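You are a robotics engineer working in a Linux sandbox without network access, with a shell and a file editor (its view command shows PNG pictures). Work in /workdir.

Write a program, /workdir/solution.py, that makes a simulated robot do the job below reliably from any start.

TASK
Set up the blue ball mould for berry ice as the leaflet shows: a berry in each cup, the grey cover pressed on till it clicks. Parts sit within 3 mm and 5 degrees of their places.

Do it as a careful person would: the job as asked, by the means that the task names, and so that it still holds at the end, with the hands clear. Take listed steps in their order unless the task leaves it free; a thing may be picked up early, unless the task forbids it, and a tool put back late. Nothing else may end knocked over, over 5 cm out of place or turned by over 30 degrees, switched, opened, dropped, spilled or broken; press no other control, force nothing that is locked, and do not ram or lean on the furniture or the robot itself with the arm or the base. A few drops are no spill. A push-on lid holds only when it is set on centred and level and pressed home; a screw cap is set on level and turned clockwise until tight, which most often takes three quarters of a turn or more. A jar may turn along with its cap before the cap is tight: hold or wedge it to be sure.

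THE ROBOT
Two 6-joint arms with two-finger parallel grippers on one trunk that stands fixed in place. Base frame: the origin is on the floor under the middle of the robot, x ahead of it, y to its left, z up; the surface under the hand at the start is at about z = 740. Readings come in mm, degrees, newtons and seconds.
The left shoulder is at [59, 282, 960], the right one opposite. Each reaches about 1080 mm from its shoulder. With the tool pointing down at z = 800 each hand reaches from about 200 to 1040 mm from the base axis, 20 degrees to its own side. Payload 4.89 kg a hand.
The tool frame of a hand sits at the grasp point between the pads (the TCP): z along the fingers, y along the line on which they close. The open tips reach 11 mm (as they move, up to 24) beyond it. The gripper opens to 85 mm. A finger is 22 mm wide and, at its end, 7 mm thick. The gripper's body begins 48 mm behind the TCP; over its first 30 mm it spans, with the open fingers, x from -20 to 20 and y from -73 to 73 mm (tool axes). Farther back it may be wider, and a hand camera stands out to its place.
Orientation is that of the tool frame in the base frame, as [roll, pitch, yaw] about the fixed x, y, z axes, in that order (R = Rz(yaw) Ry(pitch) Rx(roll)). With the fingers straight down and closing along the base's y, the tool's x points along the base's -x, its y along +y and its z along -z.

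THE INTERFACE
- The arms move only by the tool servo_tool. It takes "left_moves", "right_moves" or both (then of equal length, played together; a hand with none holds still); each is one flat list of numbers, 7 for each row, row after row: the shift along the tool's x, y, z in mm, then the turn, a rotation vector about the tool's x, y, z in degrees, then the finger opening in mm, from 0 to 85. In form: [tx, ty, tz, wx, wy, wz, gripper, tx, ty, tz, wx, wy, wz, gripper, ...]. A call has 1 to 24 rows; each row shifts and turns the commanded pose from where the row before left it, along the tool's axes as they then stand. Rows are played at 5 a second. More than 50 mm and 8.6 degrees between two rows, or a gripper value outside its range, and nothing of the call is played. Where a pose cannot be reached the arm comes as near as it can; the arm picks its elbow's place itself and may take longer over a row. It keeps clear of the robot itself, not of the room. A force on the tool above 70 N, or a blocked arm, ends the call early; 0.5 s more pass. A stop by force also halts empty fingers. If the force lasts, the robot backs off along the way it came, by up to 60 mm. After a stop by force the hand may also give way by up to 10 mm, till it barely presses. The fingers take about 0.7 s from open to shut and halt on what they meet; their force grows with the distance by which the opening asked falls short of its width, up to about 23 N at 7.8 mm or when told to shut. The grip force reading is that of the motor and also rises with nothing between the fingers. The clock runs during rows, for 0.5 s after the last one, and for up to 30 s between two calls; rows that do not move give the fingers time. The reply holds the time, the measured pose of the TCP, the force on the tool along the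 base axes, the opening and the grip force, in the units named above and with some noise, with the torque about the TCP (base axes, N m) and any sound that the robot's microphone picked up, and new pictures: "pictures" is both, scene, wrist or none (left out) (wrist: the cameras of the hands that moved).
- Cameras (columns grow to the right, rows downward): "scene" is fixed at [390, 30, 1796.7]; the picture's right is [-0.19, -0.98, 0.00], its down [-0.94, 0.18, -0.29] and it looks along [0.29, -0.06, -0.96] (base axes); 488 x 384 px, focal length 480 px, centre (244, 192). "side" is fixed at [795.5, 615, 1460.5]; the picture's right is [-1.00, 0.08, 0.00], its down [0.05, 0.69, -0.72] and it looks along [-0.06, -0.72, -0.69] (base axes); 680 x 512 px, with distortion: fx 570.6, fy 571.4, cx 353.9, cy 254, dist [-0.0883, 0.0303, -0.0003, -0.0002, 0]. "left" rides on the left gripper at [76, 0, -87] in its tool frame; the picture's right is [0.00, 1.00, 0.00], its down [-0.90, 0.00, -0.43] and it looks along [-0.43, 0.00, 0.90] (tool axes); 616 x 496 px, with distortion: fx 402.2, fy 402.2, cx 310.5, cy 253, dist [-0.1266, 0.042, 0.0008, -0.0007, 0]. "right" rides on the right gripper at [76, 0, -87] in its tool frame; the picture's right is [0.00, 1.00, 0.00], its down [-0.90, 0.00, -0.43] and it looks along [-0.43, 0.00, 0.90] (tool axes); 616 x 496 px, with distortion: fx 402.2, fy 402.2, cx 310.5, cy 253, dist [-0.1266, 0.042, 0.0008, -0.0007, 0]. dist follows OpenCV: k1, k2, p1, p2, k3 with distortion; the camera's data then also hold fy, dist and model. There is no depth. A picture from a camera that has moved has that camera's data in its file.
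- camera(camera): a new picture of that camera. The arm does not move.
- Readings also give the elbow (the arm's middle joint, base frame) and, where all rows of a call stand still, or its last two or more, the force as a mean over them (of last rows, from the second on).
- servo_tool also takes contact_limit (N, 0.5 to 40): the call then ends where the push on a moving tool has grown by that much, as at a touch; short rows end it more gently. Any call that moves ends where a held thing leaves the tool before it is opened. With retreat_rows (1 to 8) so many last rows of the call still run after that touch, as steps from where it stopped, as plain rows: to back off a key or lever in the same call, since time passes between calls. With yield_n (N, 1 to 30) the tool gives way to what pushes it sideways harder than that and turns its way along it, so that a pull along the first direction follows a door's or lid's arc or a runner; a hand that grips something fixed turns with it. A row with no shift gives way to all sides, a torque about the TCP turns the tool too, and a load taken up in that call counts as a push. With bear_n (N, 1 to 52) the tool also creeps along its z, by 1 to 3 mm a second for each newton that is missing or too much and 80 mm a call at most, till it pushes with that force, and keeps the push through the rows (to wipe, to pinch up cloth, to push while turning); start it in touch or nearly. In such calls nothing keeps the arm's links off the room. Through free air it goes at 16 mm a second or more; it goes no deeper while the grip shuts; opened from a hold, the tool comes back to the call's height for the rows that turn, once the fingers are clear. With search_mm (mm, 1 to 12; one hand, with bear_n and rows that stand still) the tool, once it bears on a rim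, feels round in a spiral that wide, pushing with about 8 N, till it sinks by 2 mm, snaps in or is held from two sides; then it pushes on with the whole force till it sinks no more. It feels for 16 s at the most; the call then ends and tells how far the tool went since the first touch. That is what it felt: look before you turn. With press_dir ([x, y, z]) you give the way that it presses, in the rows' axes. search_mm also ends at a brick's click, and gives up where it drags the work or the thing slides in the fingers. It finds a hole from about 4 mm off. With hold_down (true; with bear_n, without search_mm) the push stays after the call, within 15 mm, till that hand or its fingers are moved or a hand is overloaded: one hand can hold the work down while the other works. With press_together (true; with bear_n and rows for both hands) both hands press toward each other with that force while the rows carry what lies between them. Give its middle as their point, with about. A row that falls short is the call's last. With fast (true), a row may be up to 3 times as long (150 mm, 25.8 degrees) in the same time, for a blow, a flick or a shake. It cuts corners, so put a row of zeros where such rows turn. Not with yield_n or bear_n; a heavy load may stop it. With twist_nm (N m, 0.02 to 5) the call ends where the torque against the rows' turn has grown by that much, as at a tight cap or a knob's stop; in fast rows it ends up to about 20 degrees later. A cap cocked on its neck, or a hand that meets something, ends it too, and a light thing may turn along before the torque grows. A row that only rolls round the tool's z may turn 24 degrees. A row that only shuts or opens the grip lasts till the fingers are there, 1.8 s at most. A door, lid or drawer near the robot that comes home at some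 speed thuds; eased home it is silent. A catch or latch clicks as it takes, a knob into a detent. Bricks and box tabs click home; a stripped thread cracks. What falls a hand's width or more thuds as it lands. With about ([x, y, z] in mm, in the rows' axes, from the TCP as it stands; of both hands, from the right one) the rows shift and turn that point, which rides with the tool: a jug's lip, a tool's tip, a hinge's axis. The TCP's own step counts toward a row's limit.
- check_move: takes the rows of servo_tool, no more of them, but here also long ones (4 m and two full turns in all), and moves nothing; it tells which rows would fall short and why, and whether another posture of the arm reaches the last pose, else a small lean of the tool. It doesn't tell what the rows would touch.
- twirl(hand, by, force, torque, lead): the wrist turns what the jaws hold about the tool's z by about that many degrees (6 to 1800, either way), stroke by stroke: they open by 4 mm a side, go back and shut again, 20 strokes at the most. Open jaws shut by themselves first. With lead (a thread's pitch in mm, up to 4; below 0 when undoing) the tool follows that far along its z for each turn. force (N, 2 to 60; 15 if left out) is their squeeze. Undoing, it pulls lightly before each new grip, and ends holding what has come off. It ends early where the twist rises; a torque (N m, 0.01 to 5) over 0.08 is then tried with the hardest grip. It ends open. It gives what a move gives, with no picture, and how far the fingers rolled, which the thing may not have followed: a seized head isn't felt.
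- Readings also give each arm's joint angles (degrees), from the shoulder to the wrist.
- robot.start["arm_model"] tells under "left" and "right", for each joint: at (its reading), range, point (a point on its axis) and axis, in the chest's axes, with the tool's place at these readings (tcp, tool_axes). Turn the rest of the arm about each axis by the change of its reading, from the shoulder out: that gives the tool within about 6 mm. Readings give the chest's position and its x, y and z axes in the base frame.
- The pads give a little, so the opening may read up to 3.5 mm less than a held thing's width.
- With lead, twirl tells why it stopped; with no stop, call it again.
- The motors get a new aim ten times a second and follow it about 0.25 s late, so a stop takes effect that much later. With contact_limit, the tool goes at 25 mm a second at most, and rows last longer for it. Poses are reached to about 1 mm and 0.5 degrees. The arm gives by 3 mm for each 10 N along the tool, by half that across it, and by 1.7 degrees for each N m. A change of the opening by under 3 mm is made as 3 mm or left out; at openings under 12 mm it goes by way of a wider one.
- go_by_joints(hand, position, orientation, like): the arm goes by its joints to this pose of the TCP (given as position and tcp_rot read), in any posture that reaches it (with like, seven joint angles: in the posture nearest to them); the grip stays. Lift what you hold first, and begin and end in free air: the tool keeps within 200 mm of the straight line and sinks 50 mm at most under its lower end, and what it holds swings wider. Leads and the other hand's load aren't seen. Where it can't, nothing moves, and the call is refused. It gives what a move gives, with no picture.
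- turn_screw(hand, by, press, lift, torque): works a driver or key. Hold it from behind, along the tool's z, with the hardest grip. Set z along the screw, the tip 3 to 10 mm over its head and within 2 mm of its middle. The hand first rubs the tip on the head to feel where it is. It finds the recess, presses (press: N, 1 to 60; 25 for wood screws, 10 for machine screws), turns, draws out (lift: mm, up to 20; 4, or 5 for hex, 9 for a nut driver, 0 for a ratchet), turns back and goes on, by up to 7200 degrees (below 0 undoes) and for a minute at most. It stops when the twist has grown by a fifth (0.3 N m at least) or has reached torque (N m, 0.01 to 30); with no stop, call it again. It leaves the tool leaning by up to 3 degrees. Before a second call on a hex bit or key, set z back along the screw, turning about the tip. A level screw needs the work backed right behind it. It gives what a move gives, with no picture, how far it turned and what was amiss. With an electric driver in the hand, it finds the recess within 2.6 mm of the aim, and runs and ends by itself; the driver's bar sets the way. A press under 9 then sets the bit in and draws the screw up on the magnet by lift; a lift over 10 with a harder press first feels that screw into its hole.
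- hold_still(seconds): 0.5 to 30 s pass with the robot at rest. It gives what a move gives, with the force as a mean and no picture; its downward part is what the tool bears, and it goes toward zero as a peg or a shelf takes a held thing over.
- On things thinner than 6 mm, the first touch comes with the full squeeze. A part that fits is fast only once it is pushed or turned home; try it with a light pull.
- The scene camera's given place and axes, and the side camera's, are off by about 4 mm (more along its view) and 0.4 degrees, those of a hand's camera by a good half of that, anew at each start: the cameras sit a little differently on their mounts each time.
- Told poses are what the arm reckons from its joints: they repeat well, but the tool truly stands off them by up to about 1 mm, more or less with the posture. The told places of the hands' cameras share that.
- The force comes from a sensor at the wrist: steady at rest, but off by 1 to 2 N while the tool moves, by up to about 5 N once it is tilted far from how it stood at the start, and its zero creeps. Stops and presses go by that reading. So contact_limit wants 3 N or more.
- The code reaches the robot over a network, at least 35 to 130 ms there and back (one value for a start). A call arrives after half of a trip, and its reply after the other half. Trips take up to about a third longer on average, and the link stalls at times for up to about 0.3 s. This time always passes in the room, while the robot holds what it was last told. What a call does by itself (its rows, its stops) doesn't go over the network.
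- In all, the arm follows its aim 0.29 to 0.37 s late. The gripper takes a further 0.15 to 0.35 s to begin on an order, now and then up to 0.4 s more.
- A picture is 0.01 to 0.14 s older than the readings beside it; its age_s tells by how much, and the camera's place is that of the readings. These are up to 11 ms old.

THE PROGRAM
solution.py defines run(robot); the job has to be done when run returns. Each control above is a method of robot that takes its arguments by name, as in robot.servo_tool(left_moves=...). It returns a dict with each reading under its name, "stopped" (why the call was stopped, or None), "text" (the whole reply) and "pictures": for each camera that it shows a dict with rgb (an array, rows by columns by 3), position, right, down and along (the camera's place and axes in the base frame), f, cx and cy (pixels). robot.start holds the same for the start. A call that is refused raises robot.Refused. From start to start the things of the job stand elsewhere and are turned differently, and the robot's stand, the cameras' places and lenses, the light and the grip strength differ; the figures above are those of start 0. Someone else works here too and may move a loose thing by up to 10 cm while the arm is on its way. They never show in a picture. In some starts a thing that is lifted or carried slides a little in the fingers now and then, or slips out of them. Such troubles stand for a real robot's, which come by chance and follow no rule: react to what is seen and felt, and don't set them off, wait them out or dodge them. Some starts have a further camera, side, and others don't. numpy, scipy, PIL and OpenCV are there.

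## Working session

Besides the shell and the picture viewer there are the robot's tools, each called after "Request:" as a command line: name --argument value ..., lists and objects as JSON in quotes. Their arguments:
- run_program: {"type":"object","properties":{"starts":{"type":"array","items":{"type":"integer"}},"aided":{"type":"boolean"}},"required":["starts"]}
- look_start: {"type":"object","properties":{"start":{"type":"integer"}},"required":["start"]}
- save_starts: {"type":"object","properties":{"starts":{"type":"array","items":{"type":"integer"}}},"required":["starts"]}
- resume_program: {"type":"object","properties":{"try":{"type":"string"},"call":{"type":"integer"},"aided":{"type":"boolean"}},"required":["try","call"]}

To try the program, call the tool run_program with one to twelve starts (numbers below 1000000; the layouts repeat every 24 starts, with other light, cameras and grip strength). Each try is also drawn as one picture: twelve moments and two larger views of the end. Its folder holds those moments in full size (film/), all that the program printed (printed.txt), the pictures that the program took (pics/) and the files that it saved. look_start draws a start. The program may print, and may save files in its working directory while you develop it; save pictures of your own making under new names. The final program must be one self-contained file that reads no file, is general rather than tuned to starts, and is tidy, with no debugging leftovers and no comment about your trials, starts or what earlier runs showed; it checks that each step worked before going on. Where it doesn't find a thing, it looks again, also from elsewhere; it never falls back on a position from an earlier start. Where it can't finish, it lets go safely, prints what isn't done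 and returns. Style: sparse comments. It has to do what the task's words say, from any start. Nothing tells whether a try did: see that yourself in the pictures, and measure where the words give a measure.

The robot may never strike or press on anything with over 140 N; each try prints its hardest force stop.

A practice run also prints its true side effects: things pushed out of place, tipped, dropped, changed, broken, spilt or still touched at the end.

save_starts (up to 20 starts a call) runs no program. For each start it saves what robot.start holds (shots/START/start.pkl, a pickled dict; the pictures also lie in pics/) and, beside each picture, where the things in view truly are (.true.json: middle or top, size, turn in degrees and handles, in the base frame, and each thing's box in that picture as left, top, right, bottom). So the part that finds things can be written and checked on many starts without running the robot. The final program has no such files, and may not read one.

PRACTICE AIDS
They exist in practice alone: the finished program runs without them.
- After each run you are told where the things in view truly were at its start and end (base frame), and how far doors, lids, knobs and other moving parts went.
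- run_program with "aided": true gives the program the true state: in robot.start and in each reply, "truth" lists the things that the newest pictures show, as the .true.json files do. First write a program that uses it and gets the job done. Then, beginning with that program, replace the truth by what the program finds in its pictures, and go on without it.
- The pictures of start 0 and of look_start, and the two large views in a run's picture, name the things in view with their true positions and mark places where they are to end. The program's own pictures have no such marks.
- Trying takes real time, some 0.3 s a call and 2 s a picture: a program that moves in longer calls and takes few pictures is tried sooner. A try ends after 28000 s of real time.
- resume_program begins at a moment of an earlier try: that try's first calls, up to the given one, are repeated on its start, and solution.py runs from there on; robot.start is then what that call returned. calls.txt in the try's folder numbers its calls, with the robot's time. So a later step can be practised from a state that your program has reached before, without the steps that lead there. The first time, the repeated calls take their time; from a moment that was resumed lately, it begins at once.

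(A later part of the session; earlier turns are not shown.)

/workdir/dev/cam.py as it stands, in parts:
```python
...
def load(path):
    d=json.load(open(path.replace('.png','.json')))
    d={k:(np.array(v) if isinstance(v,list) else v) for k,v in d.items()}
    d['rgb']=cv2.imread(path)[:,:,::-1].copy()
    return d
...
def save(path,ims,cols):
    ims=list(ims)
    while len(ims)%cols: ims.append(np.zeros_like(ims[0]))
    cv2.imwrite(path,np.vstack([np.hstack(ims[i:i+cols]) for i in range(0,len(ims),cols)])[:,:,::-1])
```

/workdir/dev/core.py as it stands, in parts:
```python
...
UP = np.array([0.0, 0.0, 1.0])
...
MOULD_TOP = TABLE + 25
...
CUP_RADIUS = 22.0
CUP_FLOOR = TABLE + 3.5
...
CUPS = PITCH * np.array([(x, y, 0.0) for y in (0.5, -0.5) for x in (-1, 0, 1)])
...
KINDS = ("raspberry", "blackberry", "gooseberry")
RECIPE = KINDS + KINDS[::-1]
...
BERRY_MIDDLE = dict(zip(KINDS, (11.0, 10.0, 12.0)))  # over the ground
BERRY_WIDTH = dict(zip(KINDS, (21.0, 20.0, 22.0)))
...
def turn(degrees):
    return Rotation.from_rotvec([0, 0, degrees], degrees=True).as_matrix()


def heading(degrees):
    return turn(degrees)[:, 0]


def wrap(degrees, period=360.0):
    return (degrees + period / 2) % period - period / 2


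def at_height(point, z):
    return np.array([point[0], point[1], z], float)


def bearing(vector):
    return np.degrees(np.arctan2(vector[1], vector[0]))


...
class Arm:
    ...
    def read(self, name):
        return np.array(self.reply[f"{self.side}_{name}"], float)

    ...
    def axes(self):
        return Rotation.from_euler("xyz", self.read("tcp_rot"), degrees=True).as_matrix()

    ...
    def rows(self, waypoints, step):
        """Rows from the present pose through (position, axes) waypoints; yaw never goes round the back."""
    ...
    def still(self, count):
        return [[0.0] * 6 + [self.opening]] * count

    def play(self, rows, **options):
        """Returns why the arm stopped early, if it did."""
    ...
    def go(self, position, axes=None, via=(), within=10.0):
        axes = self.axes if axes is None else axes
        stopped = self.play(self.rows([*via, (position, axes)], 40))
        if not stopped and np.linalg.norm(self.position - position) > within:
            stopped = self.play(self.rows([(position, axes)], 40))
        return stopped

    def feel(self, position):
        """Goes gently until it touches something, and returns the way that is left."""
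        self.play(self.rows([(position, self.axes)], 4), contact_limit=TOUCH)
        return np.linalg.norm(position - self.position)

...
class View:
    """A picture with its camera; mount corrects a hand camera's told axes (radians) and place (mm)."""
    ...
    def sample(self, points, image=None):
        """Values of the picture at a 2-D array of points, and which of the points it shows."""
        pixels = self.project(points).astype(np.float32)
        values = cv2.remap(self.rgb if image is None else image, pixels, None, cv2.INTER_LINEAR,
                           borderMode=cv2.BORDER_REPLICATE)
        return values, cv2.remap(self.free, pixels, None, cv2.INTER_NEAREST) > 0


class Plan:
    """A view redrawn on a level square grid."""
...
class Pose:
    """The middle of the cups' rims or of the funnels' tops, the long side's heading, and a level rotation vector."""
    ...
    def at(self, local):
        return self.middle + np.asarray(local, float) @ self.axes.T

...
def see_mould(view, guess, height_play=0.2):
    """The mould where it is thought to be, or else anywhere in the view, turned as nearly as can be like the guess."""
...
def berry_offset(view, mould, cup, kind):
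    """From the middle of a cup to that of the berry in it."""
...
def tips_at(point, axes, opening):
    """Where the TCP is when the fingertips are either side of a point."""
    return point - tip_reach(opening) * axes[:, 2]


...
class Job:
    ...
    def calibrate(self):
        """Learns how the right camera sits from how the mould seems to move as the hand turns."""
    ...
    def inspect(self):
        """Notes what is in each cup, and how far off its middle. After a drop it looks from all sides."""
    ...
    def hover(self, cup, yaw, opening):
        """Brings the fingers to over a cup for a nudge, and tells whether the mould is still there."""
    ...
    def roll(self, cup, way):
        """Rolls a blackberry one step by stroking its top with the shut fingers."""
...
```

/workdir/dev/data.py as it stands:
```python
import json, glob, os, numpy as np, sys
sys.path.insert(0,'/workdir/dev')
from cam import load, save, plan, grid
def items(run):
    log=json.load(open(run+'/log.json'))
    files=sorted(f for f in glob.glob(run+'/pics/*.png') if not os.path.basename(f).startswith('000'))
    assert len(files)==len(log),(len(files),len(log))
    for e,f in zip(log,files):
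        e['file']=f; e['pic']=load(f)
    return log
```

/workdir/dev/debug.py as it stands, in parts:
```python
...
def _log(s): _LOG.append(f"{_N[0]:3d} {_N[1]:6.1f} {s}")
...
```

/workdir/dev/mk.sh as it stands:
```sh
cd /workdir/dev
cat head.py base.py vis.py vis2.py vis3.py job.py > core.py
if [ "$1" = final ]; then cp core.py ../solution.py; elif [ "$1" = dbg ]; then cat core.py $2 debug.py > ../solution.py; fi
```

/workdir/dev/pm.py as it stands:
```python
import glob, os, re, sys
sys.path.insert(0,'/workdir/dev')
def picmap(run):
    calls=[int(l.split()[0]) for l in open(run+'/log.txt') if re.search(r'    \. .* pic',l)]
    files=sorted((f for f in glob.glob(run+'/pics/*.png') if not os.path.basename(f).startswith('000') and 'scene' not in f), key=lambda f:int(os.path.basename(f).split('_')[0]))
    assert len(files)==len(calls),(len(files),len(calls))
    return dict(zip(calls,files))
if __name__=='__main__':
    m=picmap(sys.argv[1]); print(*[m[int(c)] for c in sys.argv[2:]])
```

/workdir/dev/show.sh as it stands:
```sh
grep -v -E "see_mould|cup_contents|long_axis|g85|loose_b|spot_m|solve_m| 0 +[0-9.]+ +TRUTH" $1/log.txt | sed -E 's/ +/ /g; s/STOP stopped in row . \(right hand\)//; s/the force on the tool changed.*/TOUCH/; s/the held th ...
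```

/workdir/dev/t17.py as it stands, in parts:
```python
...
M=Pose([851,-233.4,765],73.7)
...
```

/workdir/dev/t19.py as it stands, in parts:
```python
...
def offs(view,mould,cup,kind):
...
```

```bash
cd /workdir && python3 - <<'E'
import json,glob
for s in range(24):
    seen={}
    for f in glob.glob(f'shots/{s}/pics/*.true.json'):
        T=json.load(open(f)); T=T if isinstance(T,list) else T['things']
        for t in T:
            if 'frozen' in t['name']: seen[tuple(t['centre'])]=(t['name'][7],t['tilt'])
    odd=[v for v in seen.values() if (v[0]=='b')!=(v[1]>45)]
    if odd or len(seen)!=6: print(s,len(seen),odd)
E
sh dev/show.sh runs/037_start18 | grep -E "INSPECT|pinch|roll|TRUTH blue|fetch|pick|LEFT" | sed -E 's/\| [0145][rb] [^|]*//g' | cut -c1-170 | tail -22
```

```text
12 6 [('r', 101)]
18 6 [('g', 100)]
19 6 [('g', 100)]
 73 131.6 pick(,right,[823.7 -97.1 773.9],A(36,0)) -> True
 73 131.6 fetch(,blackberry,1) -> True
 81 144.0 INSPECT 
 89 159.1 pick(,right,[672.2 73.7 781.9],A(100,0)) -> True
 89 159.1 fetch(,blackberry,4) -> True
 97 174.1 INSPECT 
105 187.3 pick(,right,[649.2 -31.4 781.8],A(22,0)) -> True
105 187.3 fetch(,gooseberry,2) -> True
113 200.5 INSPECT | 2g [1.4 0.4] T[ 1.4 -0.9]t0 
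121 215.0 pick(,right,[638. 191.5 773.8],A(17,0)) -> True
121 215.0 fetch(,gooseberry,3) -> True
130 231.3 INSPECT | 2g [1.7 0.4] T[ 1.6 -0.9]t0 | 3g [2.5 0.4] T[3.4 0.9]t100 
138 242.8 . r n1 g12 [ 682.8 -230.2 816.2] w9.7 gf0 F[ 0.1 -0.3 -0.4] : LEFT
138 242.8 pinch_in_cup(,3) -> False
140 245.3 INSPECT | 2g [1.3 0.2] T[0.4 0.1]t0 | 3g [2.8 1.4] T[3.6 0.9]t100 
148 256.9 . r n1 g12 [ 683.4 -231. 815.9] w11.7 gf0 F[ 0.4 0.2 -0.4] : LEFT
148 256.9 pinch_in_cup(,3) -> False
150 260.1 INSPECT | 2g [1.1 0.3] T[0.4 0.1]t0 | 3g [2.9 2.3] T[3.6 1.9]t100 
156 270.5 TRUTH blue ball mould [740.0, -218.0, 753.0] yaw 163.0 tilt 0
157 271.4 pinch_in_cup(,3) -> True
164 280.9 INSPECT | 2g [0.8 0.4] T[0.4 0.1]t0 | 3g [-0.4 0.6] T[0.6 0.9]t100 
181 321.8 . r n10 g12 [ 759.8 -331.1 836.6] w12.3 gf0 F[ 0.1 -0.3 0.2] : LEFT
```

Request:
run_program --starts '[19,20,21,22,23]' --aided true

```text
start 19: the program ran to its end; ended at 416 s after 232 calls; force stops 0; side effects: none; picture: runs/038_start19/film.png
truly, at the start (base frame, mm): blue ball mould middle [699.0, -166.0, 753.0], turned 73.0 degrees; frozen raspberry middle [769.0, 161.0, 759.0], turned -111.0 degrees; frozen raspberry middle [849.0, 185.0, 759.0], turned 59.0 degrees; frozen blackberry middle [750.0, 71.0, 758.0], turned 16.0 degrees; frozen blackberry middle [837.0, 134.0, 758.0], turned -13.0 degrees; frozen gooseberry middle [820.0, 297.0, 751.0], turned 1.0 degrees; frozen gooseberry middle [613.0, 90.0, 752.0], turned -115.0 degrees; grey dome cover middle [736.0, -395.0, 767.0], turned -7.0 degrees; green cover board middle [712.0, -433.0, 745.0], turned -108.0 degrees; white berry board middle [758.0, 145.0, 745.0], turned -85.0 degrees; berry ice leaflet middle [1022.0, -156.0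, 873.0], turned -89.0 degrees
truly, at the end (base frame, mm): blue ball mould middle [701.0, -166.0, 753.0], turned 73.0 degrees; frozen raspberry middle [659.0, -209.0, 755.0], turned -137.0 degrees; frozen raspberry middle [741.0, -124.0, 755.0], turned 36.0 degrees; frozen blackberry middle [675.0, -159.0, 753.0], turned -77.0 degrees; frozen blackberry middle [727.0, -174.0, 753.0], turned -83.0 degrees; frozen gooseberry middle [711.0, -227.0, 754.0], turned 22.0 degrees; frozen gooseberry middle [691.0, -108.0, 756.0], turned -128.0 degrees; grey dome cover middle [701.0, -166.0, 780.0], turned 73.0 degrees; green cover board middle [712.0, -433.0, 745.0], turned -108.0 degrees
The cover has clicked on. Each cup holds its berry, at most 1.9 mm off its middle.
nudges [0, 1, 0, 0, 0, 0] events 224:HEARD snap

start 20: the program ran to its end; ended at 369 s after 201 calls; force stops 0; side effects: none; picture: runs/038_start20/film.png
truly, at the start (base frame, mm): blue ball mould middle [839.0, -194.0, 753.0], turned -174.0 degrees; frozen raspberry middle [719.0, 80.0, 751.0], turned -152.0 degrees; frozen raspberry middle [803.0, 143.0, 759.0], turned 78.0 degrees; frozen blackberry middle [774.0, 32.0, 758.0], turned 154.0 degrees; frozen blackberry middle [963.0, 243.0, 758.0], turned 133.0 degrees; frozen gooseberry middle [721.0, 168.0, 752.0], turned 59.0 degrees; frozen gooseberry middle [874.0, 178.0, 760.0], turned 141.0 degrees; grey dome cover middle [812.0, -437.0, 767.0], turned -100.0 degrees; green cover board middle [812.0, -437.0, 745.0], turned -100.0 degrees
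truly, at the end (base frame, mm): blue ball mould middle [840.0, -193.0, 753.0], turned -173.0 degrees; frozen raspberry middle [784.0, -173.0, 755.0], turned -171.0 degrees; frozen raspberry middle [896.0, -214.0, 755.0], turned 52.0 degrees; frozen blackberry middle [837.0, -167.0, 753.0], turned 97.0 degrees; frozen blackberry middle [843.0, -220.0, 753.0], turned 93.0 degrees; frozen gooseberry middle [890.0, -161.0, 756.0], turned 37.0 degrees; frozen gooseberry middle [789.0, -226.0, 756.0], turned 114.0 degrees; grey dome cover middle [840.0, -193.0, 780.0], turned 7.0 degrees
The cover has clicked on. Each cup holds its berry, at most 1.2 mm off its middle.
nudges [0, 0, 0, 0, 0, 0] events 193:HEARD snap

start 21: the program ran to its end; ended at 392 s after 218 calls; force stops 0; side effects: none; picture: runs/038_start21/film.png
truly, at the start (base frame, mm): blue ball mould middle [729.0, -180.0, 753.0], turned 12.0 degrees; frozen raspberry middle [846.0, 68.0, 759.0], turned 4.0 degrees; frozen raspberry middle [664.0, 226.0, 751.0], turned -77.0 degrees; frozen blackberry middle [739.0, 56.0, 758.0], turned 51.0 degrees; frozen blackberry middle [890.0, 67.0, 758.0], turned -172.0 degrees; frozen gooseberry middle [800.0, 183.0, 760.0], turned 177.0 degrees; frozen gooseberry middle [785.0, 7.0, 760.0], turned -1.0 degrees; grey dome cover middle [836.0, -436.0, 767.0], turned -92.0 degrees; green cover board middle [836.0, -436.0, 745.0], turned -92.0 degrees; white berry board middle [802.0, 87.0, 745.0], turned -90.0 degrees; berry ice leaflet middle [1065.0, -170.0, 873.0], turned -90.0 degrees
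truly, at the end (base frame, mm): blue ball mould middle [729.0, -177.0, 753.0], turned 11.0 degrees; frozen raspberry middle [673.0, -161.0, 755.0], turned -25.0 degrees; frozen raspberry middle [786.0, -193.0, 755.0], turned -104.0 degrees; frozen blackberry middle [725.0, -151.0, 753.0], turned 102.0 degrees; frozen blackberry middle [734.0, -203.0, 753.0], turned 117.0 degrees; frozen gooseberry middle [682.0, -214.0, 756.0], turned 149.0 degrees; frozen gooseberry middle [775.0, -141.0, 756.0], turned -12.0 degrees; grey dome cover middle [729.0, -177.0, 780.0], turned 11.0 degrees
The cover has clicked on. Each cup holds its berry, at most 1.6 mm off its middle.
nudges [0, 1, 0, 0, 0, 0] events 210:HEARD snap

start 22: the program ran to its end; ended at 415 s after 221 calls; force stops 0; side effects: none; picture: runs/038_start22/film.png
truly, at the start (base frame, mm): blue ball mould middle [841.0, -235.0, 753.0], turned -24.0 degrees; frozen raspberry middle [948.0, 8.0, 759.0], turned -119.0 degrees; frozen raspberry middle [764.0, 0.0, 751.0], turned -173.0 degrees; frozen blackberry middle [1029.0, 151.0, 750.0], turned -160.0 degrees; frozen blackberry middle [877.0, 66.0, 758.0], turned -66.0 degrees; frozen gooseberry middle [823.0, 50.0, 760.0], turned 39.0 degrees; frozen gooseberry middle [822.0, 139.0, 760.0], turned 163.0 degrees; grey dome cover middle [858.0, -503.0, 767.0], turned -108.0 degrees
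truly, at the end (base frame, mm): blue ball mould middle [843.0, -237.0, 753.0], turned -25.0 degrees; frozen raspberry middle [880.0, -283.0, 755.0], turned -144.0 degrees; frozen raspberry middle [805.0, -190.0, 755.0], turned -175.0 degrees; frozen blackberry middle [833.0, -262.0, 753.0], turned 85.0 degrees; frozen blackberry middle [854.0, -214.0, 753.0], turned -86.0 degrees; frozen gooseberry middle [902.0, -235.0, 756.0], turned 20.0 degrees; frozen gooseberry middle [784.0, -239.0, 756.0], turned 143.0 degrees; grey dome cover middle [843.0, -237.0, 780.0], turned 156.0 degrees
The cover has clicked on. Each cup holds its berry, at most 1.3 mm off its middle.
nudges [0, 0, 0, 0, 0, 0] events 213:HEARD snap 214:LEFTg30

start 23: the program ran to its end; ended at 370 s after 203 calls; force stops 0; side effects: none; picture: runs/038_start23/film.png
truly, at the start (base frame, mm): blue ball mould middle [846.0, -118.0, 753.0], turned 80.0 degrees; frozen raspberry middle [763.0, 150.0, 759.0], turned 94.0 degrees; frozen raspberry middle [676.0, 123.0, 751.0], turned 70.0 degrees; frozen blackberry middle [784.0, 50.0, 758.0], turned 140.0 degrees; frozen blackberry middle [939.0, 161.0, 758.0], turned -33.0 degrees; frozen gooseberry middle [795.0, 188.0, 760.0], turned -88.0 degrees; frozen gooseberry middle [943.0, 246.0, 760.0], turned -53.0 degrees; grey dome cover middle [829.0, -427.0, 767.0], turned -59.0 degrees; white berry board middle [845.0, 150.0, 745.0], turned -90.0 degrees; green cover board middle [814.0, -416.0, 745.0], turned -100.0 degrees
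truly, at the end (base frame, mm): blue ball mould middle [846.0, -116.0, 753.0], turned 80.0 degrees; frozen raspberry middle [881.0, -69.0, 755.0], turned 83.0 degrees; frozen raspberry middle [809.0, -164.0, 755.0], turned 45.0 degrees; frozen blackberry middle [820.0, -112.0, 753.0], turned 93.0 degrees; frozen blackberry middle [871.0, -121.0, 753.0], turned -82.0 degrees; frozen gooseberry middle [830.0, -62.0, 756.0], turned -102.0 degrees; frozen gooseberry middle [861.0, -174.0, 756.0], turned -86.0 degrees; grey dome cover middle [846.0, -116.0, 780.0], turned 80.0 degrees
The cover has clicked on. Each cup holds its berry, at most 1.7 mm off its middle.
nudges [0, 0, 0, 0, 0, 0] events 195:HEARD snap 196:LEFTg30
```

```bash
cd /workdir && sed -i 's/    assert len(files)==len(calls),(len(files),len(calls))/    files=files[len(files)-len(calls):]/' dev/pm.py && cat > dev/t31.py <<'E'
from t3 import *
from pm import picmap
import re
def crop(f,p,n=120,half=18):
    v=View(load(f)); p=np.array(p,float)
    sight=(p-v.place)/np.linalg.norm(p-v.place)
    ex=np.array([1.,0,0]); ex-=sight*(ex@sight); ex/=np.linalg.norm(ex); ey=np.cross(ex,sight)
    g=np.stack(np.meshgrid(np.linspace(-half,half,2*n),np.linspace(half,-half,2*n)),-1)
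    return np.clip(v.sample(p+g@np.array([ex,ey]))[0],0,255).astype(np.uint8)
ims=[]
m=picmap('runs/033_start15')
for c,p in ((13,(875,-28,754)),(22,(875,-28,754)),(31,(878,-22,754)),(40,(878,-22,754)),(67,(877,-21,754)),(94,(876,-21,754))): ims.append(crop(m[c],p))
for r,kind in (('036_start12','raspberry'),('037_start18','gooseberry'),('038_start19','gooseberry')):
    m=picmap('runs/'+r); row=[]
    for l in open(f'runs/{r}/log.txt'):
        k=re.search(r'loose_berries\(,V(\d+),'+kind+r',.*,130\) -> \[\[([^\]]*)\]',l)
        if k: row.append(crop(m[int(k[1])],[float(x) for x in k[2].split()]))
    ims+=(row+[row[0]*0]*6)[:6]
save('/tmp/a.png',ims,6)
E
python3 dev/t31.py
```

```text
(no output)
```

View /tmp/a.png

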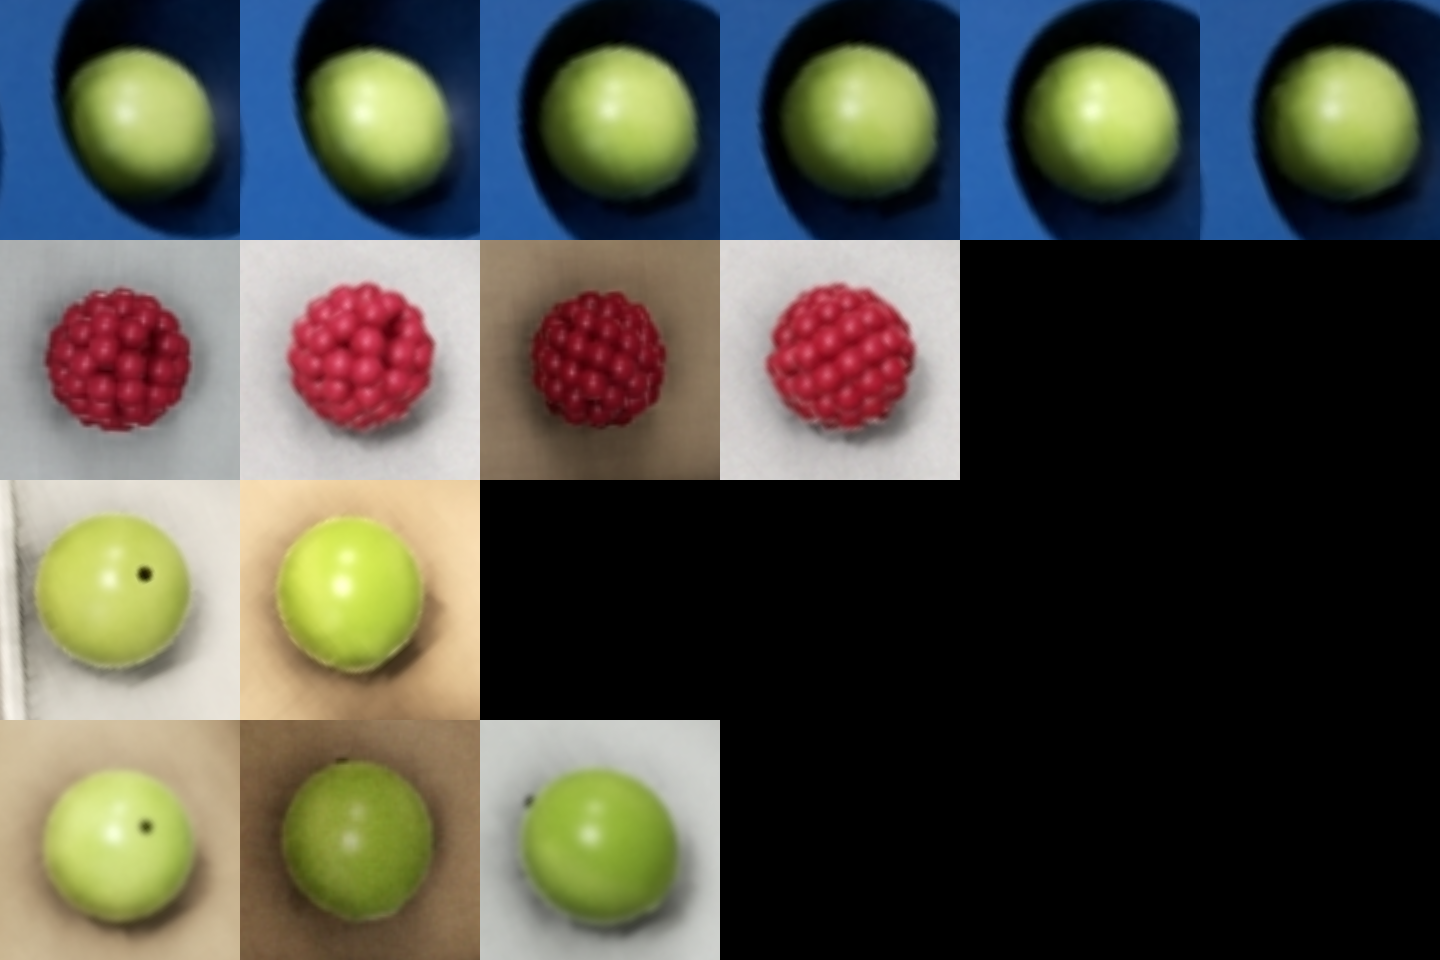

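```bash
cd /workdir && cat > dev/x15.py <<'E'


def slide(self, cup, opening, preload, extra, way=None):
    arm, offset = self.right, self.offsets[cup]
    way = -offset / np.linalg.norm(offset) if way is None else way
    if self.hover(cup, bearing(way) + 90, opening):
        start = self.mould.at(CUPS[cup]) + offset
        arm.go(tips_at(start + 7 * UP, arm.axes, opening), within=1)
        arm.feel(tips_at(start - 9 * UP, arm.axes, opening))
        p = arm.position - preload * UP
        end = at_height(self.mould.at(CUPS[cup]) + extra * way, p[2])
        arm.play(arm.rows([(p, arm.axes), (end, arm.axes)], 1) + arm.still(2))
        arm.go(arm.position + 25 * UP)
        _log(f"SLIDE {opening} {preload} {extra}")
Job.slide = slide

def run(robot):
    job = Job(robot)
    job.right.opening = min(job.right.width, 85)
    job.calibrate()
    for args in ((14, 2, 1), (17, 1, 1), (17, 2.5, 1), (19, 1, 1), (14, 3.5, 2), (17, 2, 3)):
        job.inspect()
        o = job.offsets[2]
        if np.linalg.norm(o) < 2: 
            job.slide(2, args[0], args[1], 4, heading(200))
        else: job.slide(2, *args)
    job.inspect()
E
sh dev/mk.sh dbg x15.py
```

```text
(no output)
```

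Request:
resume_program --try "030_start15" --call 211 --aided true

```text
start 15: the program ran to its end; ended at 505 s after 69 calls; force stops 0; side effects: none; picture: runs/039_start15/film.png
truly, at the start (base frame, mm): blue ball mould middle [828.0, -56.0, 753.0], turned -172.0 degrees; frozen raspberry middle [703.0, 91.0, 759.0], turned 98.0 degrees; frozen raspberry middle [723.0, 301.0, 759.0], turned 46.0 degrees; frozen blackberry middle [724.0, 241.0, 758.0], turned -179.0 degrees; frozen blackberry middle [894.0, 268.0, 758.0], turned -125.0 degrees; frozen gooseberry middle [794.0, 322.0, 752.0], turned -125.0 degrees; frozen gooseberry middle [741.0, 83.0, 760.0], turned 174.0 degrees; grey dome cover middle [804.0, -293.0, 767.0], turned -113.0 degrees; white berry board middle [800.0, 185.0, 745.0], turned -96.0 degrees; green cover board middle [810.0, -314.0, 745.0], turned -95.0 degrees
truly, at the end (base frame, mm): blue ball mould middle [831.0, -59.0, 753.0], turned -172.0 degrees; frozen raspberry middle [774.0, -41.0, 755.0], turned 108.0 degrees; frozen raspberry middle [887.0, -79.0, 755.0], turned 14.0 degrees; frozen blackberry middle [828.0, -34.0, 753.0], turned 100.0 degrees; frozen blackberry middle [833.0, -87.0, 754.0], turned -76.0 degrees; frozen gooseberry middle [794.0, 322.0, 752.0], turned -125.0 degrees; frozen gooseberry middle [877.0, -27.0, 754.0], turned 27.0 degrees; grey dome cover middle [804.0, -293.0, 767.0], turned -113.0 degrees; berry ice leaflet middle [1057.0, -88.0, 873.0], turned -89.0 degrees; white berry board middle [800.0, 185.0, 745.0], turned -96.0 degrees; green cover board middle [810.0, -314.0, 745.0], turned -95.0 degrees
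nudges [0, 0, 6, 0, 0, 0] events
```

```bash
cd /workdir && sh dev/show.sh $(ls -d runs/* | tail -1) | sed -E 's/\| [0145][rb] [^|]*//g' | grep -v -E " 8[0-9][0-9]\.?[0-9]? ?\] w| 79[4-9]\.?[0-9]? ?\] w|feel" | cut -c1-150
```

```text
 13 410.4 INSPECT | 2g [-4.6 -1.8] T[-5.1 -2.8]t100 
 17 417.4 . r n5 g14 [875.8 -28.2 786.3] w14.0 gf0 F[ 0. -1. 0.8] : TOUCH
 18 420.2 TRUTH frozen gooseberry [877.0, -27.0, 755.0] yaw 15.0 tilt 97
 18 420.2 . r n10 g14 [880. -25.5 787.2] w14.0 gf1 F[-1.8 -1.1 5.9]
 19 421.1 SLIDE 14 2 1
 22 426.2 INSPECT | 2g [-3.6 -1.8] T[-3.1 -2.8]t100 
 26 433.1 . r n5 g17 [877. -27.3 784.9] w17.2 gf1 F[ 0.3 -1. 1.4] : TOUCH
 27 435.4 . r n8 g17 [879.7 -26.9 785.1] w17.2 gf1 F[-1.1 -1.1 3.2]
 28 436.5 SLIDE 17 1 1
 31 441.3 INSPECT | 2g [-2.9 -1.6] T[-3.1 -2.8]t100 
 35 448.1 . r n4 g17 [878.8 -28. 784.8] w17.6 gf1 F[ 0.9 -1.5 0.2] : TOUCH
 36 450.7 . r n9 g17 [879.2 -26.3 784.6] w17.6 gf2 F[-1.1 -3.9 5.3]
 37 451.6 SLIDE 17 2.5 1
 40 456.5 INSPECT | 2g [-2.8 -1.2] T[-3.1 -1.8]t100 
 44 463.7 . r n5 g19 [877.7 -26.8 783.3] w19.5 gf1 F[ 0. -1.6 1.1] : TOUCH
 45 466.0 . r n8 g19 [880.8 -25.6 783.5] w19.5 gf1 F[-2.9 -2.6 3.9]
 46 467.0 SLIDE 19 1 1
 49 471.8 INSPECT | 2g [-1.5 -0.5] T[-1.1 -0.8]t100 
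 54 480.0 . r n5 g14 [880. -25.7 786.5] w14.0 gf0 F[ 0.8 -0.9 1. ] : TOUCH
 55 482.7 . r n10 g14 [879. -26.7 785.9] w14.8 gf2 F[4.3 0. 5.4]
 56 483.6 SLIDE 14 3.5 4
 59 488.8 INSPECT | 2g [-1.8 -0.7] T[-2.1 -1.8]t100 
 64 496.7 . r n4 g17 [879.8 -26.6 785.5] w16.8 gf1 F[ 1. -1.3 0.6] : TOUCH
 65 498.8 . r n7 g17 [877.4 -27.6 785.4] w17.2 gf1 F[ 2.8 -0.4 3.4]
 66 499.8 SLIDE 17 2 4
 69 504.8 INSPECT | 2g [-2.7 -0.9] T[-3.1 -1.8]t100 
```

```bash
cd /workdir && cat > dev/x16.py <<'E'


def slide(self, cup, goal, extra):
    arm, offset = self.right, self.offsets[cup]
    way = (goal - offset) / np.linalg.norm(goal - offset)
    end = goal + extra * way
    opening = BERRY_WIDTH[self.contents[cup]] + 1 - 1.4 * np.clip(max(np.linalg.norm(offset), np.linalg.norm(end)), 2.8, 7)
    if self.hover(cup, bearing(way) + 90, opening):
        rim = self.mould.at(CUPS[cup])
        arm.go(tips_at(rim + offset + 7 * UP, arm.axes, opening), within=1)
        arm.feel(tips_at(rim + offset - 9 * UP, arm.axes, opening))
        p = arm.position - 1.5 * UP
        arm.play(arm.rows([(p, arm.axes), (at_height(tips_at(rim + end, arm.axes, opening), p[2]), arm.axes)], 1) + arm.still(2))
        arm.go(arm.position + 25 * UP)
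Job.slide = slide

def run(robot):
    job = Job(robot)
    job.right.opening = min(job.right.width, 85)
    job.calibrate()
    rng = np.random.default_rng(1)
    job.inspect()
    for cup in (3, 1, 4, 0, 2, 3, 1, 4, 3, 5):
        s = f"{cup}{RECIPE[cup][0]} {job.offsets[cup][:2]}"
        if cup in (0, 2, 5): job.slide(cup, 4 * heading(rng.uniform(0, 360)), 0)
        else: job.roll(cup, heading(rng.uniform(0, 360)))
        job.inspect(); s += f" perturbed {job.offsets[cup][:2]} ax{wrap(job.grip_yaws[cup]-bearing(job.offsets[cup]),180):.0f}"
        for n in range(5):
            if np.linalg.norm(job.offsets[cup]) < 1.8: break
            job.slide(cup, 0 * UP, 2.5 if n or cup in (1, 4) else 0.5)
            job.inspect(); s += f" > {job.offsets[cup][:2]}"
        print(s)
E
sh dev/mk.sh dbg x16.py
```

```text
(no output)
```

Request:
resume_program --try "037_start18" --call 164 --aided true

```text
start 18: the program ran to its end; ended at 763 s after 306 calls; force stops 0; side effects: none; picture: runs/040_start18/film.png
truly, at the start (base frame, mm): blue ball mould middle [743.0, -217.0, 753.0], turned 165.0 degrees; frozen raspberry middle [610.0, -76.0, 751.0], turned -21.0 degrees; frozen raspberry middle [828.0, 103.0, 759.0], turned -45.0 degrees; frozen blackberry middle [673.0, 75.0, 758.0], turned -178.0 degrees; frozen blackberry middle [824.0, -97.0, 750.0], turned 132.0 degrees; frozen gooseberry middle [639.0, 193.0, 751.0], turned -8.0 degrees; frozen gooseberry middle [650.0, -31.0, 760.0], turned 7.0 degrees; grey dome cover middle [743.0, -501.0, 767.0], turned 105.0 degrees; green cover board middle [729.0, -489.0, 745.0], turned -63.0 degrees; white berry board middle [745.0, 50.0, 745.0], turned -90.0 degrees
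truly, at the end (base frame, mm): blue ball mould middle [742.0, -218.0, 753.0], turned 163.0 degrees; frozen raspberry middle [699.0, -178.0, 753.0], turned 53.0 degrees; frozen raspberry middle [786.0, -266.0, 753.0], turned 180.0 degrees; frozen blackberry middle [733.0, -244.0, 754.0], turned 82.0 degrees; frozen blackberry middle [747.0, -191.0, 753.0], turned 112.0 degrees; frozen gooseberry middle [684.0, -229.0, 754.0], turned -27.0 degrees; frozen gooseberry middle [799.0, -211.0, 754.0], turned -137.0 degrees; grey dome cover middle [743.0, -501.0, 767.0], turned 105.0 degrees; berry ice leaflet middle [1012.0, -231.0, 873.0], turned -91.0 degrees; green cover board middle [729.0, -489.0, 745.0], turned -63.0 degrees; white berry board middle [745.0, 50.0, 745.0], turned -90.0 degrees
3g [-0.4  0.6] perturbed [-6.7  2.8] ax0 > [0.6 0.6]
1b [-0.4  0.3] perturbed [-0.8 -0.1] ax-3
4b [ 0.2 -0.4] perturbed [2.1 6.1] ax90 > [ 1.3 -1.2] > [-1.7 -0.6] > [1.7 0.4]
0r [0.4 0.6] perturbed [ 2.4 -0.6] ax0 > [-1.  -1.6] > [-6.7 -1.3] > [0.1 0.8]
2g [0.7 0.5] perturbed [-1.6  2.6] ax0 > [ 0.9 -3.6] > [-0.7  1.7] > [3.9 4.6] > [-1.6 -1.2] > [-1.7 -1.3]
3g [0.3 0.6] perturbed [-6.1  3. ] ax0 > [0.4 0.5]
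1b [-1.1  0.2] perturbed [ 0.9 -5.8] ax87 > [-1.3  2.1] > [-1.8  2.3] > [-1.7  2. ] > [ 0.4 -3.7] > [-1.9  3.3]
4b [1.7 0.5] perturbed [-1.4  1.2] ax31
3g [0.3 0.2] perturbed [0.3 0.2] ax0
5r [-1.  -0.5] perturbed [3.1 0.3] ax0 > [-3.4  2.7] > [ 1.4 -2.2] > [ 3.  -6.4] > [ 2.2 -6.2] > [ 1.4 -6.2]
nudges [4, 7, 6, 5, 5, 6] events
```

```bash
cd /workdir && cat > dev/t32.py <<'E'
import re,glob,numpy as np,sys
np.set_printoptions(precision=2,suppress=True,linewidth=200)
allr={}
for r in sorted(sum((glob.glob(f'runs/{n}_*') for n in sys.argv[1:]),[])):
    per={}
    for l in open(r+'/log.txt'):
        if 'INSPECT' in l:
            for c,k,a,b,t in re.findall(r'(\d)([rbg]) \[([^\]]*)\] T\[([^\]]*)\]t(\d+)',l):
                d=np.array(b.split(),float)-np.array(a.split(),float)
                if abs(d).max()<5: per.setdefault((c,k,int(t)>30),[]).append(d)
    m={k:np.mean(v,0) for k,v in per.items()}
    for k,v in m.items(): allr.setdefault(k[1:],[]).append(v)
    print(r,np.mean(list(m.values()),0),np.std(list(m.values()),0))
for k,v in allr.items(): print(k,len(v),np.mean(v,0),np.std(v,0))
E
python3 dev/t32.py 036 037 038
```

```text
runs/036_start10 [ 0.27 -0.72] [0.67 0.27]
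runs/036_start11 [-0.04 -0.93] [0.58 0.36]
runs/036_start12 [ 0.44 -0.68] [0.55 0.44]
runs/036_start7 [ 0.02 -0.69] [0.44 0.24]
runs/036_start8 [ 0.27 -0.58] [0.63 0.4 ]
runs/036_start9 [ 0.2  -0.86] [0.46 0.49]
runs/037_start13 [ 0.92 -0.7 ] [0.45 0.49]
runs/037_start14 [ 0.3  -0.62] [0.34 0.3 ]
runs/037_start15 [ 0.05 -0.55] [0.43 0.34]
runs/037_start16 [ 0.06 -0.93] [0.58 0.59]
runs/037_start17 [ 0.39 -0.27] [0.22 0.47]
runs/037_start18 [ 0.21 -0.4 ] [0.49 0.39]
runs/038_start19 [ 0.34 -0.72] [0.53 0.31]
runs/038_start20 [ 0.11 -0.53] [0.64 0.39]
runs/038_start21 [ 0.1 -0.8] [0.37 0.34]
runs/038_start22 [ 0.35 -0.67] [0.46 0.41]
runs/038_start23 [ 0.16 -0.83] [0.68 0.64]
('r', False) 33 [ 0.09 -0.55] [0.45 0.42]
('b', True) 34 [ 0.54 -0.73] [0.43 0.36]
('g', False) 32 [ 0.07 -0.79] [0.64 0.53]
('r', True) 1 [-0.31 -0.48] [0. 0.]
('g', True) 2 [ 0.83 -0.16] [0.03 0.14]
```

```bash
cd /workdir && cat > dev/t33.py <<'E'
from t3 import *
import re,glob,pickle
from pm import picmap
D=[]
for r in sorted(glob.glob('runs/03[678]_*')):
    m=picmap(r); L=open(r+'/log.txt').read().split('\n')
    mount=np.array(re.search(r'solve_mount\(\) -> \[\[([^\]]*)\]','\n'.join(L))[1].split(),float)
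    ins=[i for i,l in enumerate(L) if 'INSPECT' in l][-3:]
    for i in ins:
        n=int(L[i].split()[0]); sm=[l for l in L[:i] if 'see_mould' in l][-1]
        k=re.search(r'-> P\(\[([^\]]*)\],([-\d.]+)',sm)
        v=View(load(m[n]),mount); M=see_mould(v,Pose(np.array(k[1].split(),float),float(k[2])))
        for c,kk,a,b,t in re.findall(r'(\d)([rbg]) \[([^\]]*)\] T\[([^\]]*)\]t(\d+)',L[i]):
            D.append((r,m[n],mount,M.middle,M.yaw,int(c),RECIPE[int(c)],np.array(b.split(),float)))
pickle.dump(D,open('/tmp/offs.pkl','wb')); print(len(D))
E
python3 dev/t33.py; cat > dev/t34.py <<'E'
from t3 import *
import pickle
D=pickle.load(open('/tmp/offs.pkl','rb'))
def est(view,mould,cup,kind):
    rim = mould.at(CUPS[cup])
    plan = Plan(view, at_height(rim, CUP_FLOOR + BERRY_MIDDLE[kind]), CUP_RADIUS, 0.5)
    red, green, blue = np.moveaxis(cv2.GaussianBlur(plan.rgb, None, 2), -1, 0)
    inside = np.linalg.norm(view.slide(plan.points, MOULD_TOP) - rim, axis=-1) < CUP_RADIUS
    colour = green - blue if kind == "gooseberry" else red - green
    out=[]
    for top in (0.15,0.3,0.6,2):
        weight = near = np.clip(colour / max(np.percentile(colour[inside], 88), 1), 1e-6, top) * inside
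        for _ in range(5):
            middle = np.average(plan.points, axis=(0, 1), weights=near)
            near = weight * (np.linalg.norm(plan.points - middle, axis=-1) < 13)
        out.append((middle-rim)[:2])
    return out
R={k:[] for k in KINDS}; cache={}
for r,f,mount,mid,yaw,c,k,T in D:
    v=cache.get(f) or cache.setdefault(f,View(load(f),mount))
    R[k].append(T-np.array(est(v,Pose(mid,yaw),c,k)))
for k,e in R.items():
    e=np.array(e); print(k,len(e))
    for i in range(4): print('  ',i,e[:,i].mean(0),e[:,i].std(0))
    for g in (1,2,3):
        x=e[:,2]+g*(e[:,2]-e[:,3]); print('   extrap',g,x.mean(0),x.std(0))
E
python3 dev/t34.py
```

```text
266
raspberry 102
   0 [ 0.22 -0.46] [0.51 0.56]
   1 [ 0.16 -0.47] [0.53 0.58]
   2 [ 0.07 -0.52] [0.59 0.62]
   3 [-0.08 -0.67] [0.74 0.73]
   extrap 1 [ 0.23 -0.37] [0.48 0.54]
   extrap 2 [ 0.38 -0.23] [0.46 0.5 ]
   extrap 3 [ 0.53 -0.08] [0.54 0.5 ]
blackberry 102
   0 [ 0.95 -0.66] [0.54 0.52]
   1 [ 0.78 -0.66] [0.53 0.52]
   2 [ 0.57 -0.7 ] [0.56 0.55]
   3 [ 0.25 -0.89] [0.8  0.63]
   extrap 1 [ 0.88 -0.52] [0.52 0.5 ]
   extrap 2 [ 1.2  -0.33] [0.72 0.51]
   extrap 3 [ 1.51 -0.15] [1.03 0.57]
gooseberry 62
   0 [ 0.14 -0.62] [0.62 0.53]
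   1 [ 0.07 -0.66] [0.65 0.55]
   2 [-0.02 -0.76] [0.72 0.59]
   3 [-0.27 -0.91] [0.88 0.66]
   extrap 1 [ 0.23 -0.61] [0.6  0.53]
   extrap 2 [ 0.48 -0.47] [0.54 0.51]
   extrap 3 [ 0.72 -0.32] [0.58 0.54]
```

```bash
cd /workdir && cat > dev/t35.py <<'E'
import re,glob,numpy as np
np.set_printoptions(precision=2,suppress=True,linewidth=200)
E=[];C=[]
for r in sorted(glob.glob('runs/03[678]_*')):
    L=open(r+'/log.txt').read().split('\n')
    t=re.search(r'TRUTH blue ball mould \[([^\]]*)\] yaw ([-\d.]+)','\n'.join(L)); T=np.array(t[1].split(','),float)[:2]
    i=[i for i,l in enumerate(L) if 'INSPECT' in l][0]
    k=re.search(r'-> P\(\[([^\]]*)\],([-\d.]+)',[l for l in L[:i] if 'see_mould' in l][-1])
    e=[*(np.array(k[1].split(),float)[:2]-T),(float(k[2])-float(t[2])+90)%180-90]
    j=[i for i,l in enumerate(L) if 'fit_cover' in l and 'P(' in l.split('->')[1]]
    j=[i for i in j if 'g36' in L[i+1] or 'g36' in L[i+2]][0]
    k=re.search(r'-> P\(\[([^\]]*)\],([-\d.]+)',L[j])
    t=re.findall(r'TRUTH grey dome cover \[([^\]]*)\] yaw ([-\d.]+)','\n'.join(L[:j]))[-1]
    c=[*(np.array(k[1].split(),float)-np.array(t[0].split(','),float)-(0,0,20)),(float(k[2])-float(t[1])+90)%180-90]
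    E.append(e);C.append(c)
    sh=[l.split('->')[1] for a,l in enumerate(L) if 'feel(' in l and 'g12' in L[a-1] and re.search(r' 81\d\.?\d?\]\)',l) and 'w21' in L[a-1] and a>j]
    print(r,np.array(e),np.array(c),sh)
print(np.mean(E,0),np.std(E,0),np.mean(C,0),np.std(C,0))
E
python3 dev/t35.py
```

```text
runs/036_start10 [-0.7 -1.   0. ] [ 0.5 -1.4  0.7 -0.2] [' 3.70']
runs/036_start11 [-1.  -0.6 -0.5] [-0.6  0.3 -0.2  0.2] [' 4.47']
runs/036_start12 [ 0.2 -1.  -0.2] [-0.5 -0.5 -0.2 -0.4] [' 2.51']
runs/036_start7 [ 0.8  0.3 -0.5] [ 1.2 -0.3 -0.1  0.2] [' 5.29', ' 2.60']
runs/036_start8 [-0.3 -1.5 -0.9] [ 0.2 -1.6  0.  -0.1] [' 3.42']
runs/036_start9 [0.5 0.8 0.1] [0.9 0.3 1.1 0.2] [' 1.62']
runs/037_start13 [-0.5 -0.2  0.3] [-0.2 -0.7  0.7  0.4] [' 5.28']
runs/037_start14 [0.2 0.5 0.2] [ 0.2  0.9 -0.6  0. ] [' 1.01']
runs/037_start15 [ 0.7 -0.3  0. ] [ 1.8  0.3 -0.1  0.3] [' 2.71']
runs/037_start16 [2.  0.  0.7] [ 1.8  0.6 -0.2  0.1] [' 3.13']
runs/037_start17 [-0.8 -0.5  0.2] [-1.1 -0.6  0.9 -0.1] [' 4.08']
runs/037_start18 [-0.9 -0.5 -0.2] [ 0.4 -0.3  0.8 -0.3] [' 2.59']
runs/038_start19 [0.9 0.  0.3] [ 1.2 -0.4  1.5  0. ] [' 4.40']
runs/038_start20 [-1.2 -0.1  0.4] [-1.4  0.3  0.3 -0.3] []
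runs/038_start21 [ 1.2  1.9 -0.2] [ 0.8  0.5 -0.6  0.5] [' 4.74']
runs/038_start22 [ 0.8 -1.4  0.1] [ 0.6 -2.1  1.7  0.8] [' 5.68']
runs/038_start23 [-0.9  0.2 -0.4] [-0.4  0.2  0.5 -0.5] [' 2.27']
[ 0.06 -0.2  -0.04] [0.9  0.81 0.38] [ 0.32 -0.26  0.36  0.05] [0.91 0.8  0.67 0.33]
```

```bash
cd /workdir && cat > dev/t36.py <<'E'
from t3 import *
import re,glob
from pm import picmap
A=[];B=[]
for r in sorted(glob.glob('runs/030_*')):
    m=picmap(r); L=open(r+'/log.txt').read().split('\n')
    mount=np.array(re.search(r'solve_mount\(\) -> \[\[([^\]]*)\]','\n'.join(L))[1].split(),float)
    views=[];cnt=0
    for l in L:
        k=re.search(r'cup_contents\(V(\d+),P\(\[([^\]]*)\],([-\d.]+).*-> \[(.*)\]',l)
        if k: views.append(k)
        if 'INSPECT' in l:
            if len(views)==3 and cnt<8:
                cnt+=1; O=[]
                for k in views:
                    v=View(load(m[int(k[1])]),mount); M=see_mould(v,Pose(np.array(k[2].split(),float),float(k[3])))
                    O.append((bearing(v.axes[0]),{c:berry_offset(v,M,c,kk)[:2] for c,kk in enumerate(k[4].split(',')) if kk in KINDS}))
                for c in O[0][1]:
                    for y,o in O[1:]:
                        if c in o and np.linalg.norm(o[c])<3.5:
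                            A.append((turn(y)-turn(O[0][0]))[:2,:2]); B.append((o[c]-O[0][1][c],RECIPE[c]))
            views=[]
for kind in KINDS:
    a=np.vstack([x for x,b in zip(A,B) if b[1]==kind] or [np.eye(2)]); b=np.concatenate([b[0] for b in B if b[1]==kind] or [np.zeros(2)])
    x=np.linalg.lstsq(a,b,rcond=None)[0]; print(kind,len(b)//2,'bias in camera frame (right, right+90)',x,'rms before',b.std(),'after',(b-a@x).std())
E
python3 dev/t36.py
```

```text
raspberry 46 bias in camera frame (right, right+90) [-0.02 -0.74] rms before 0.557743209819841 after 0.19953012461908035
blackberry 42 bias in camera frame (right, right+90) [ 0.19 -0.97] rms before 0.7695422360732163 after 0.25663158593397994
gooseberry 4 bias in camera frame (right, right+90) [ 0.04 -1.08] rms before 0.7716074386440221 after 0.10730386902547982
```

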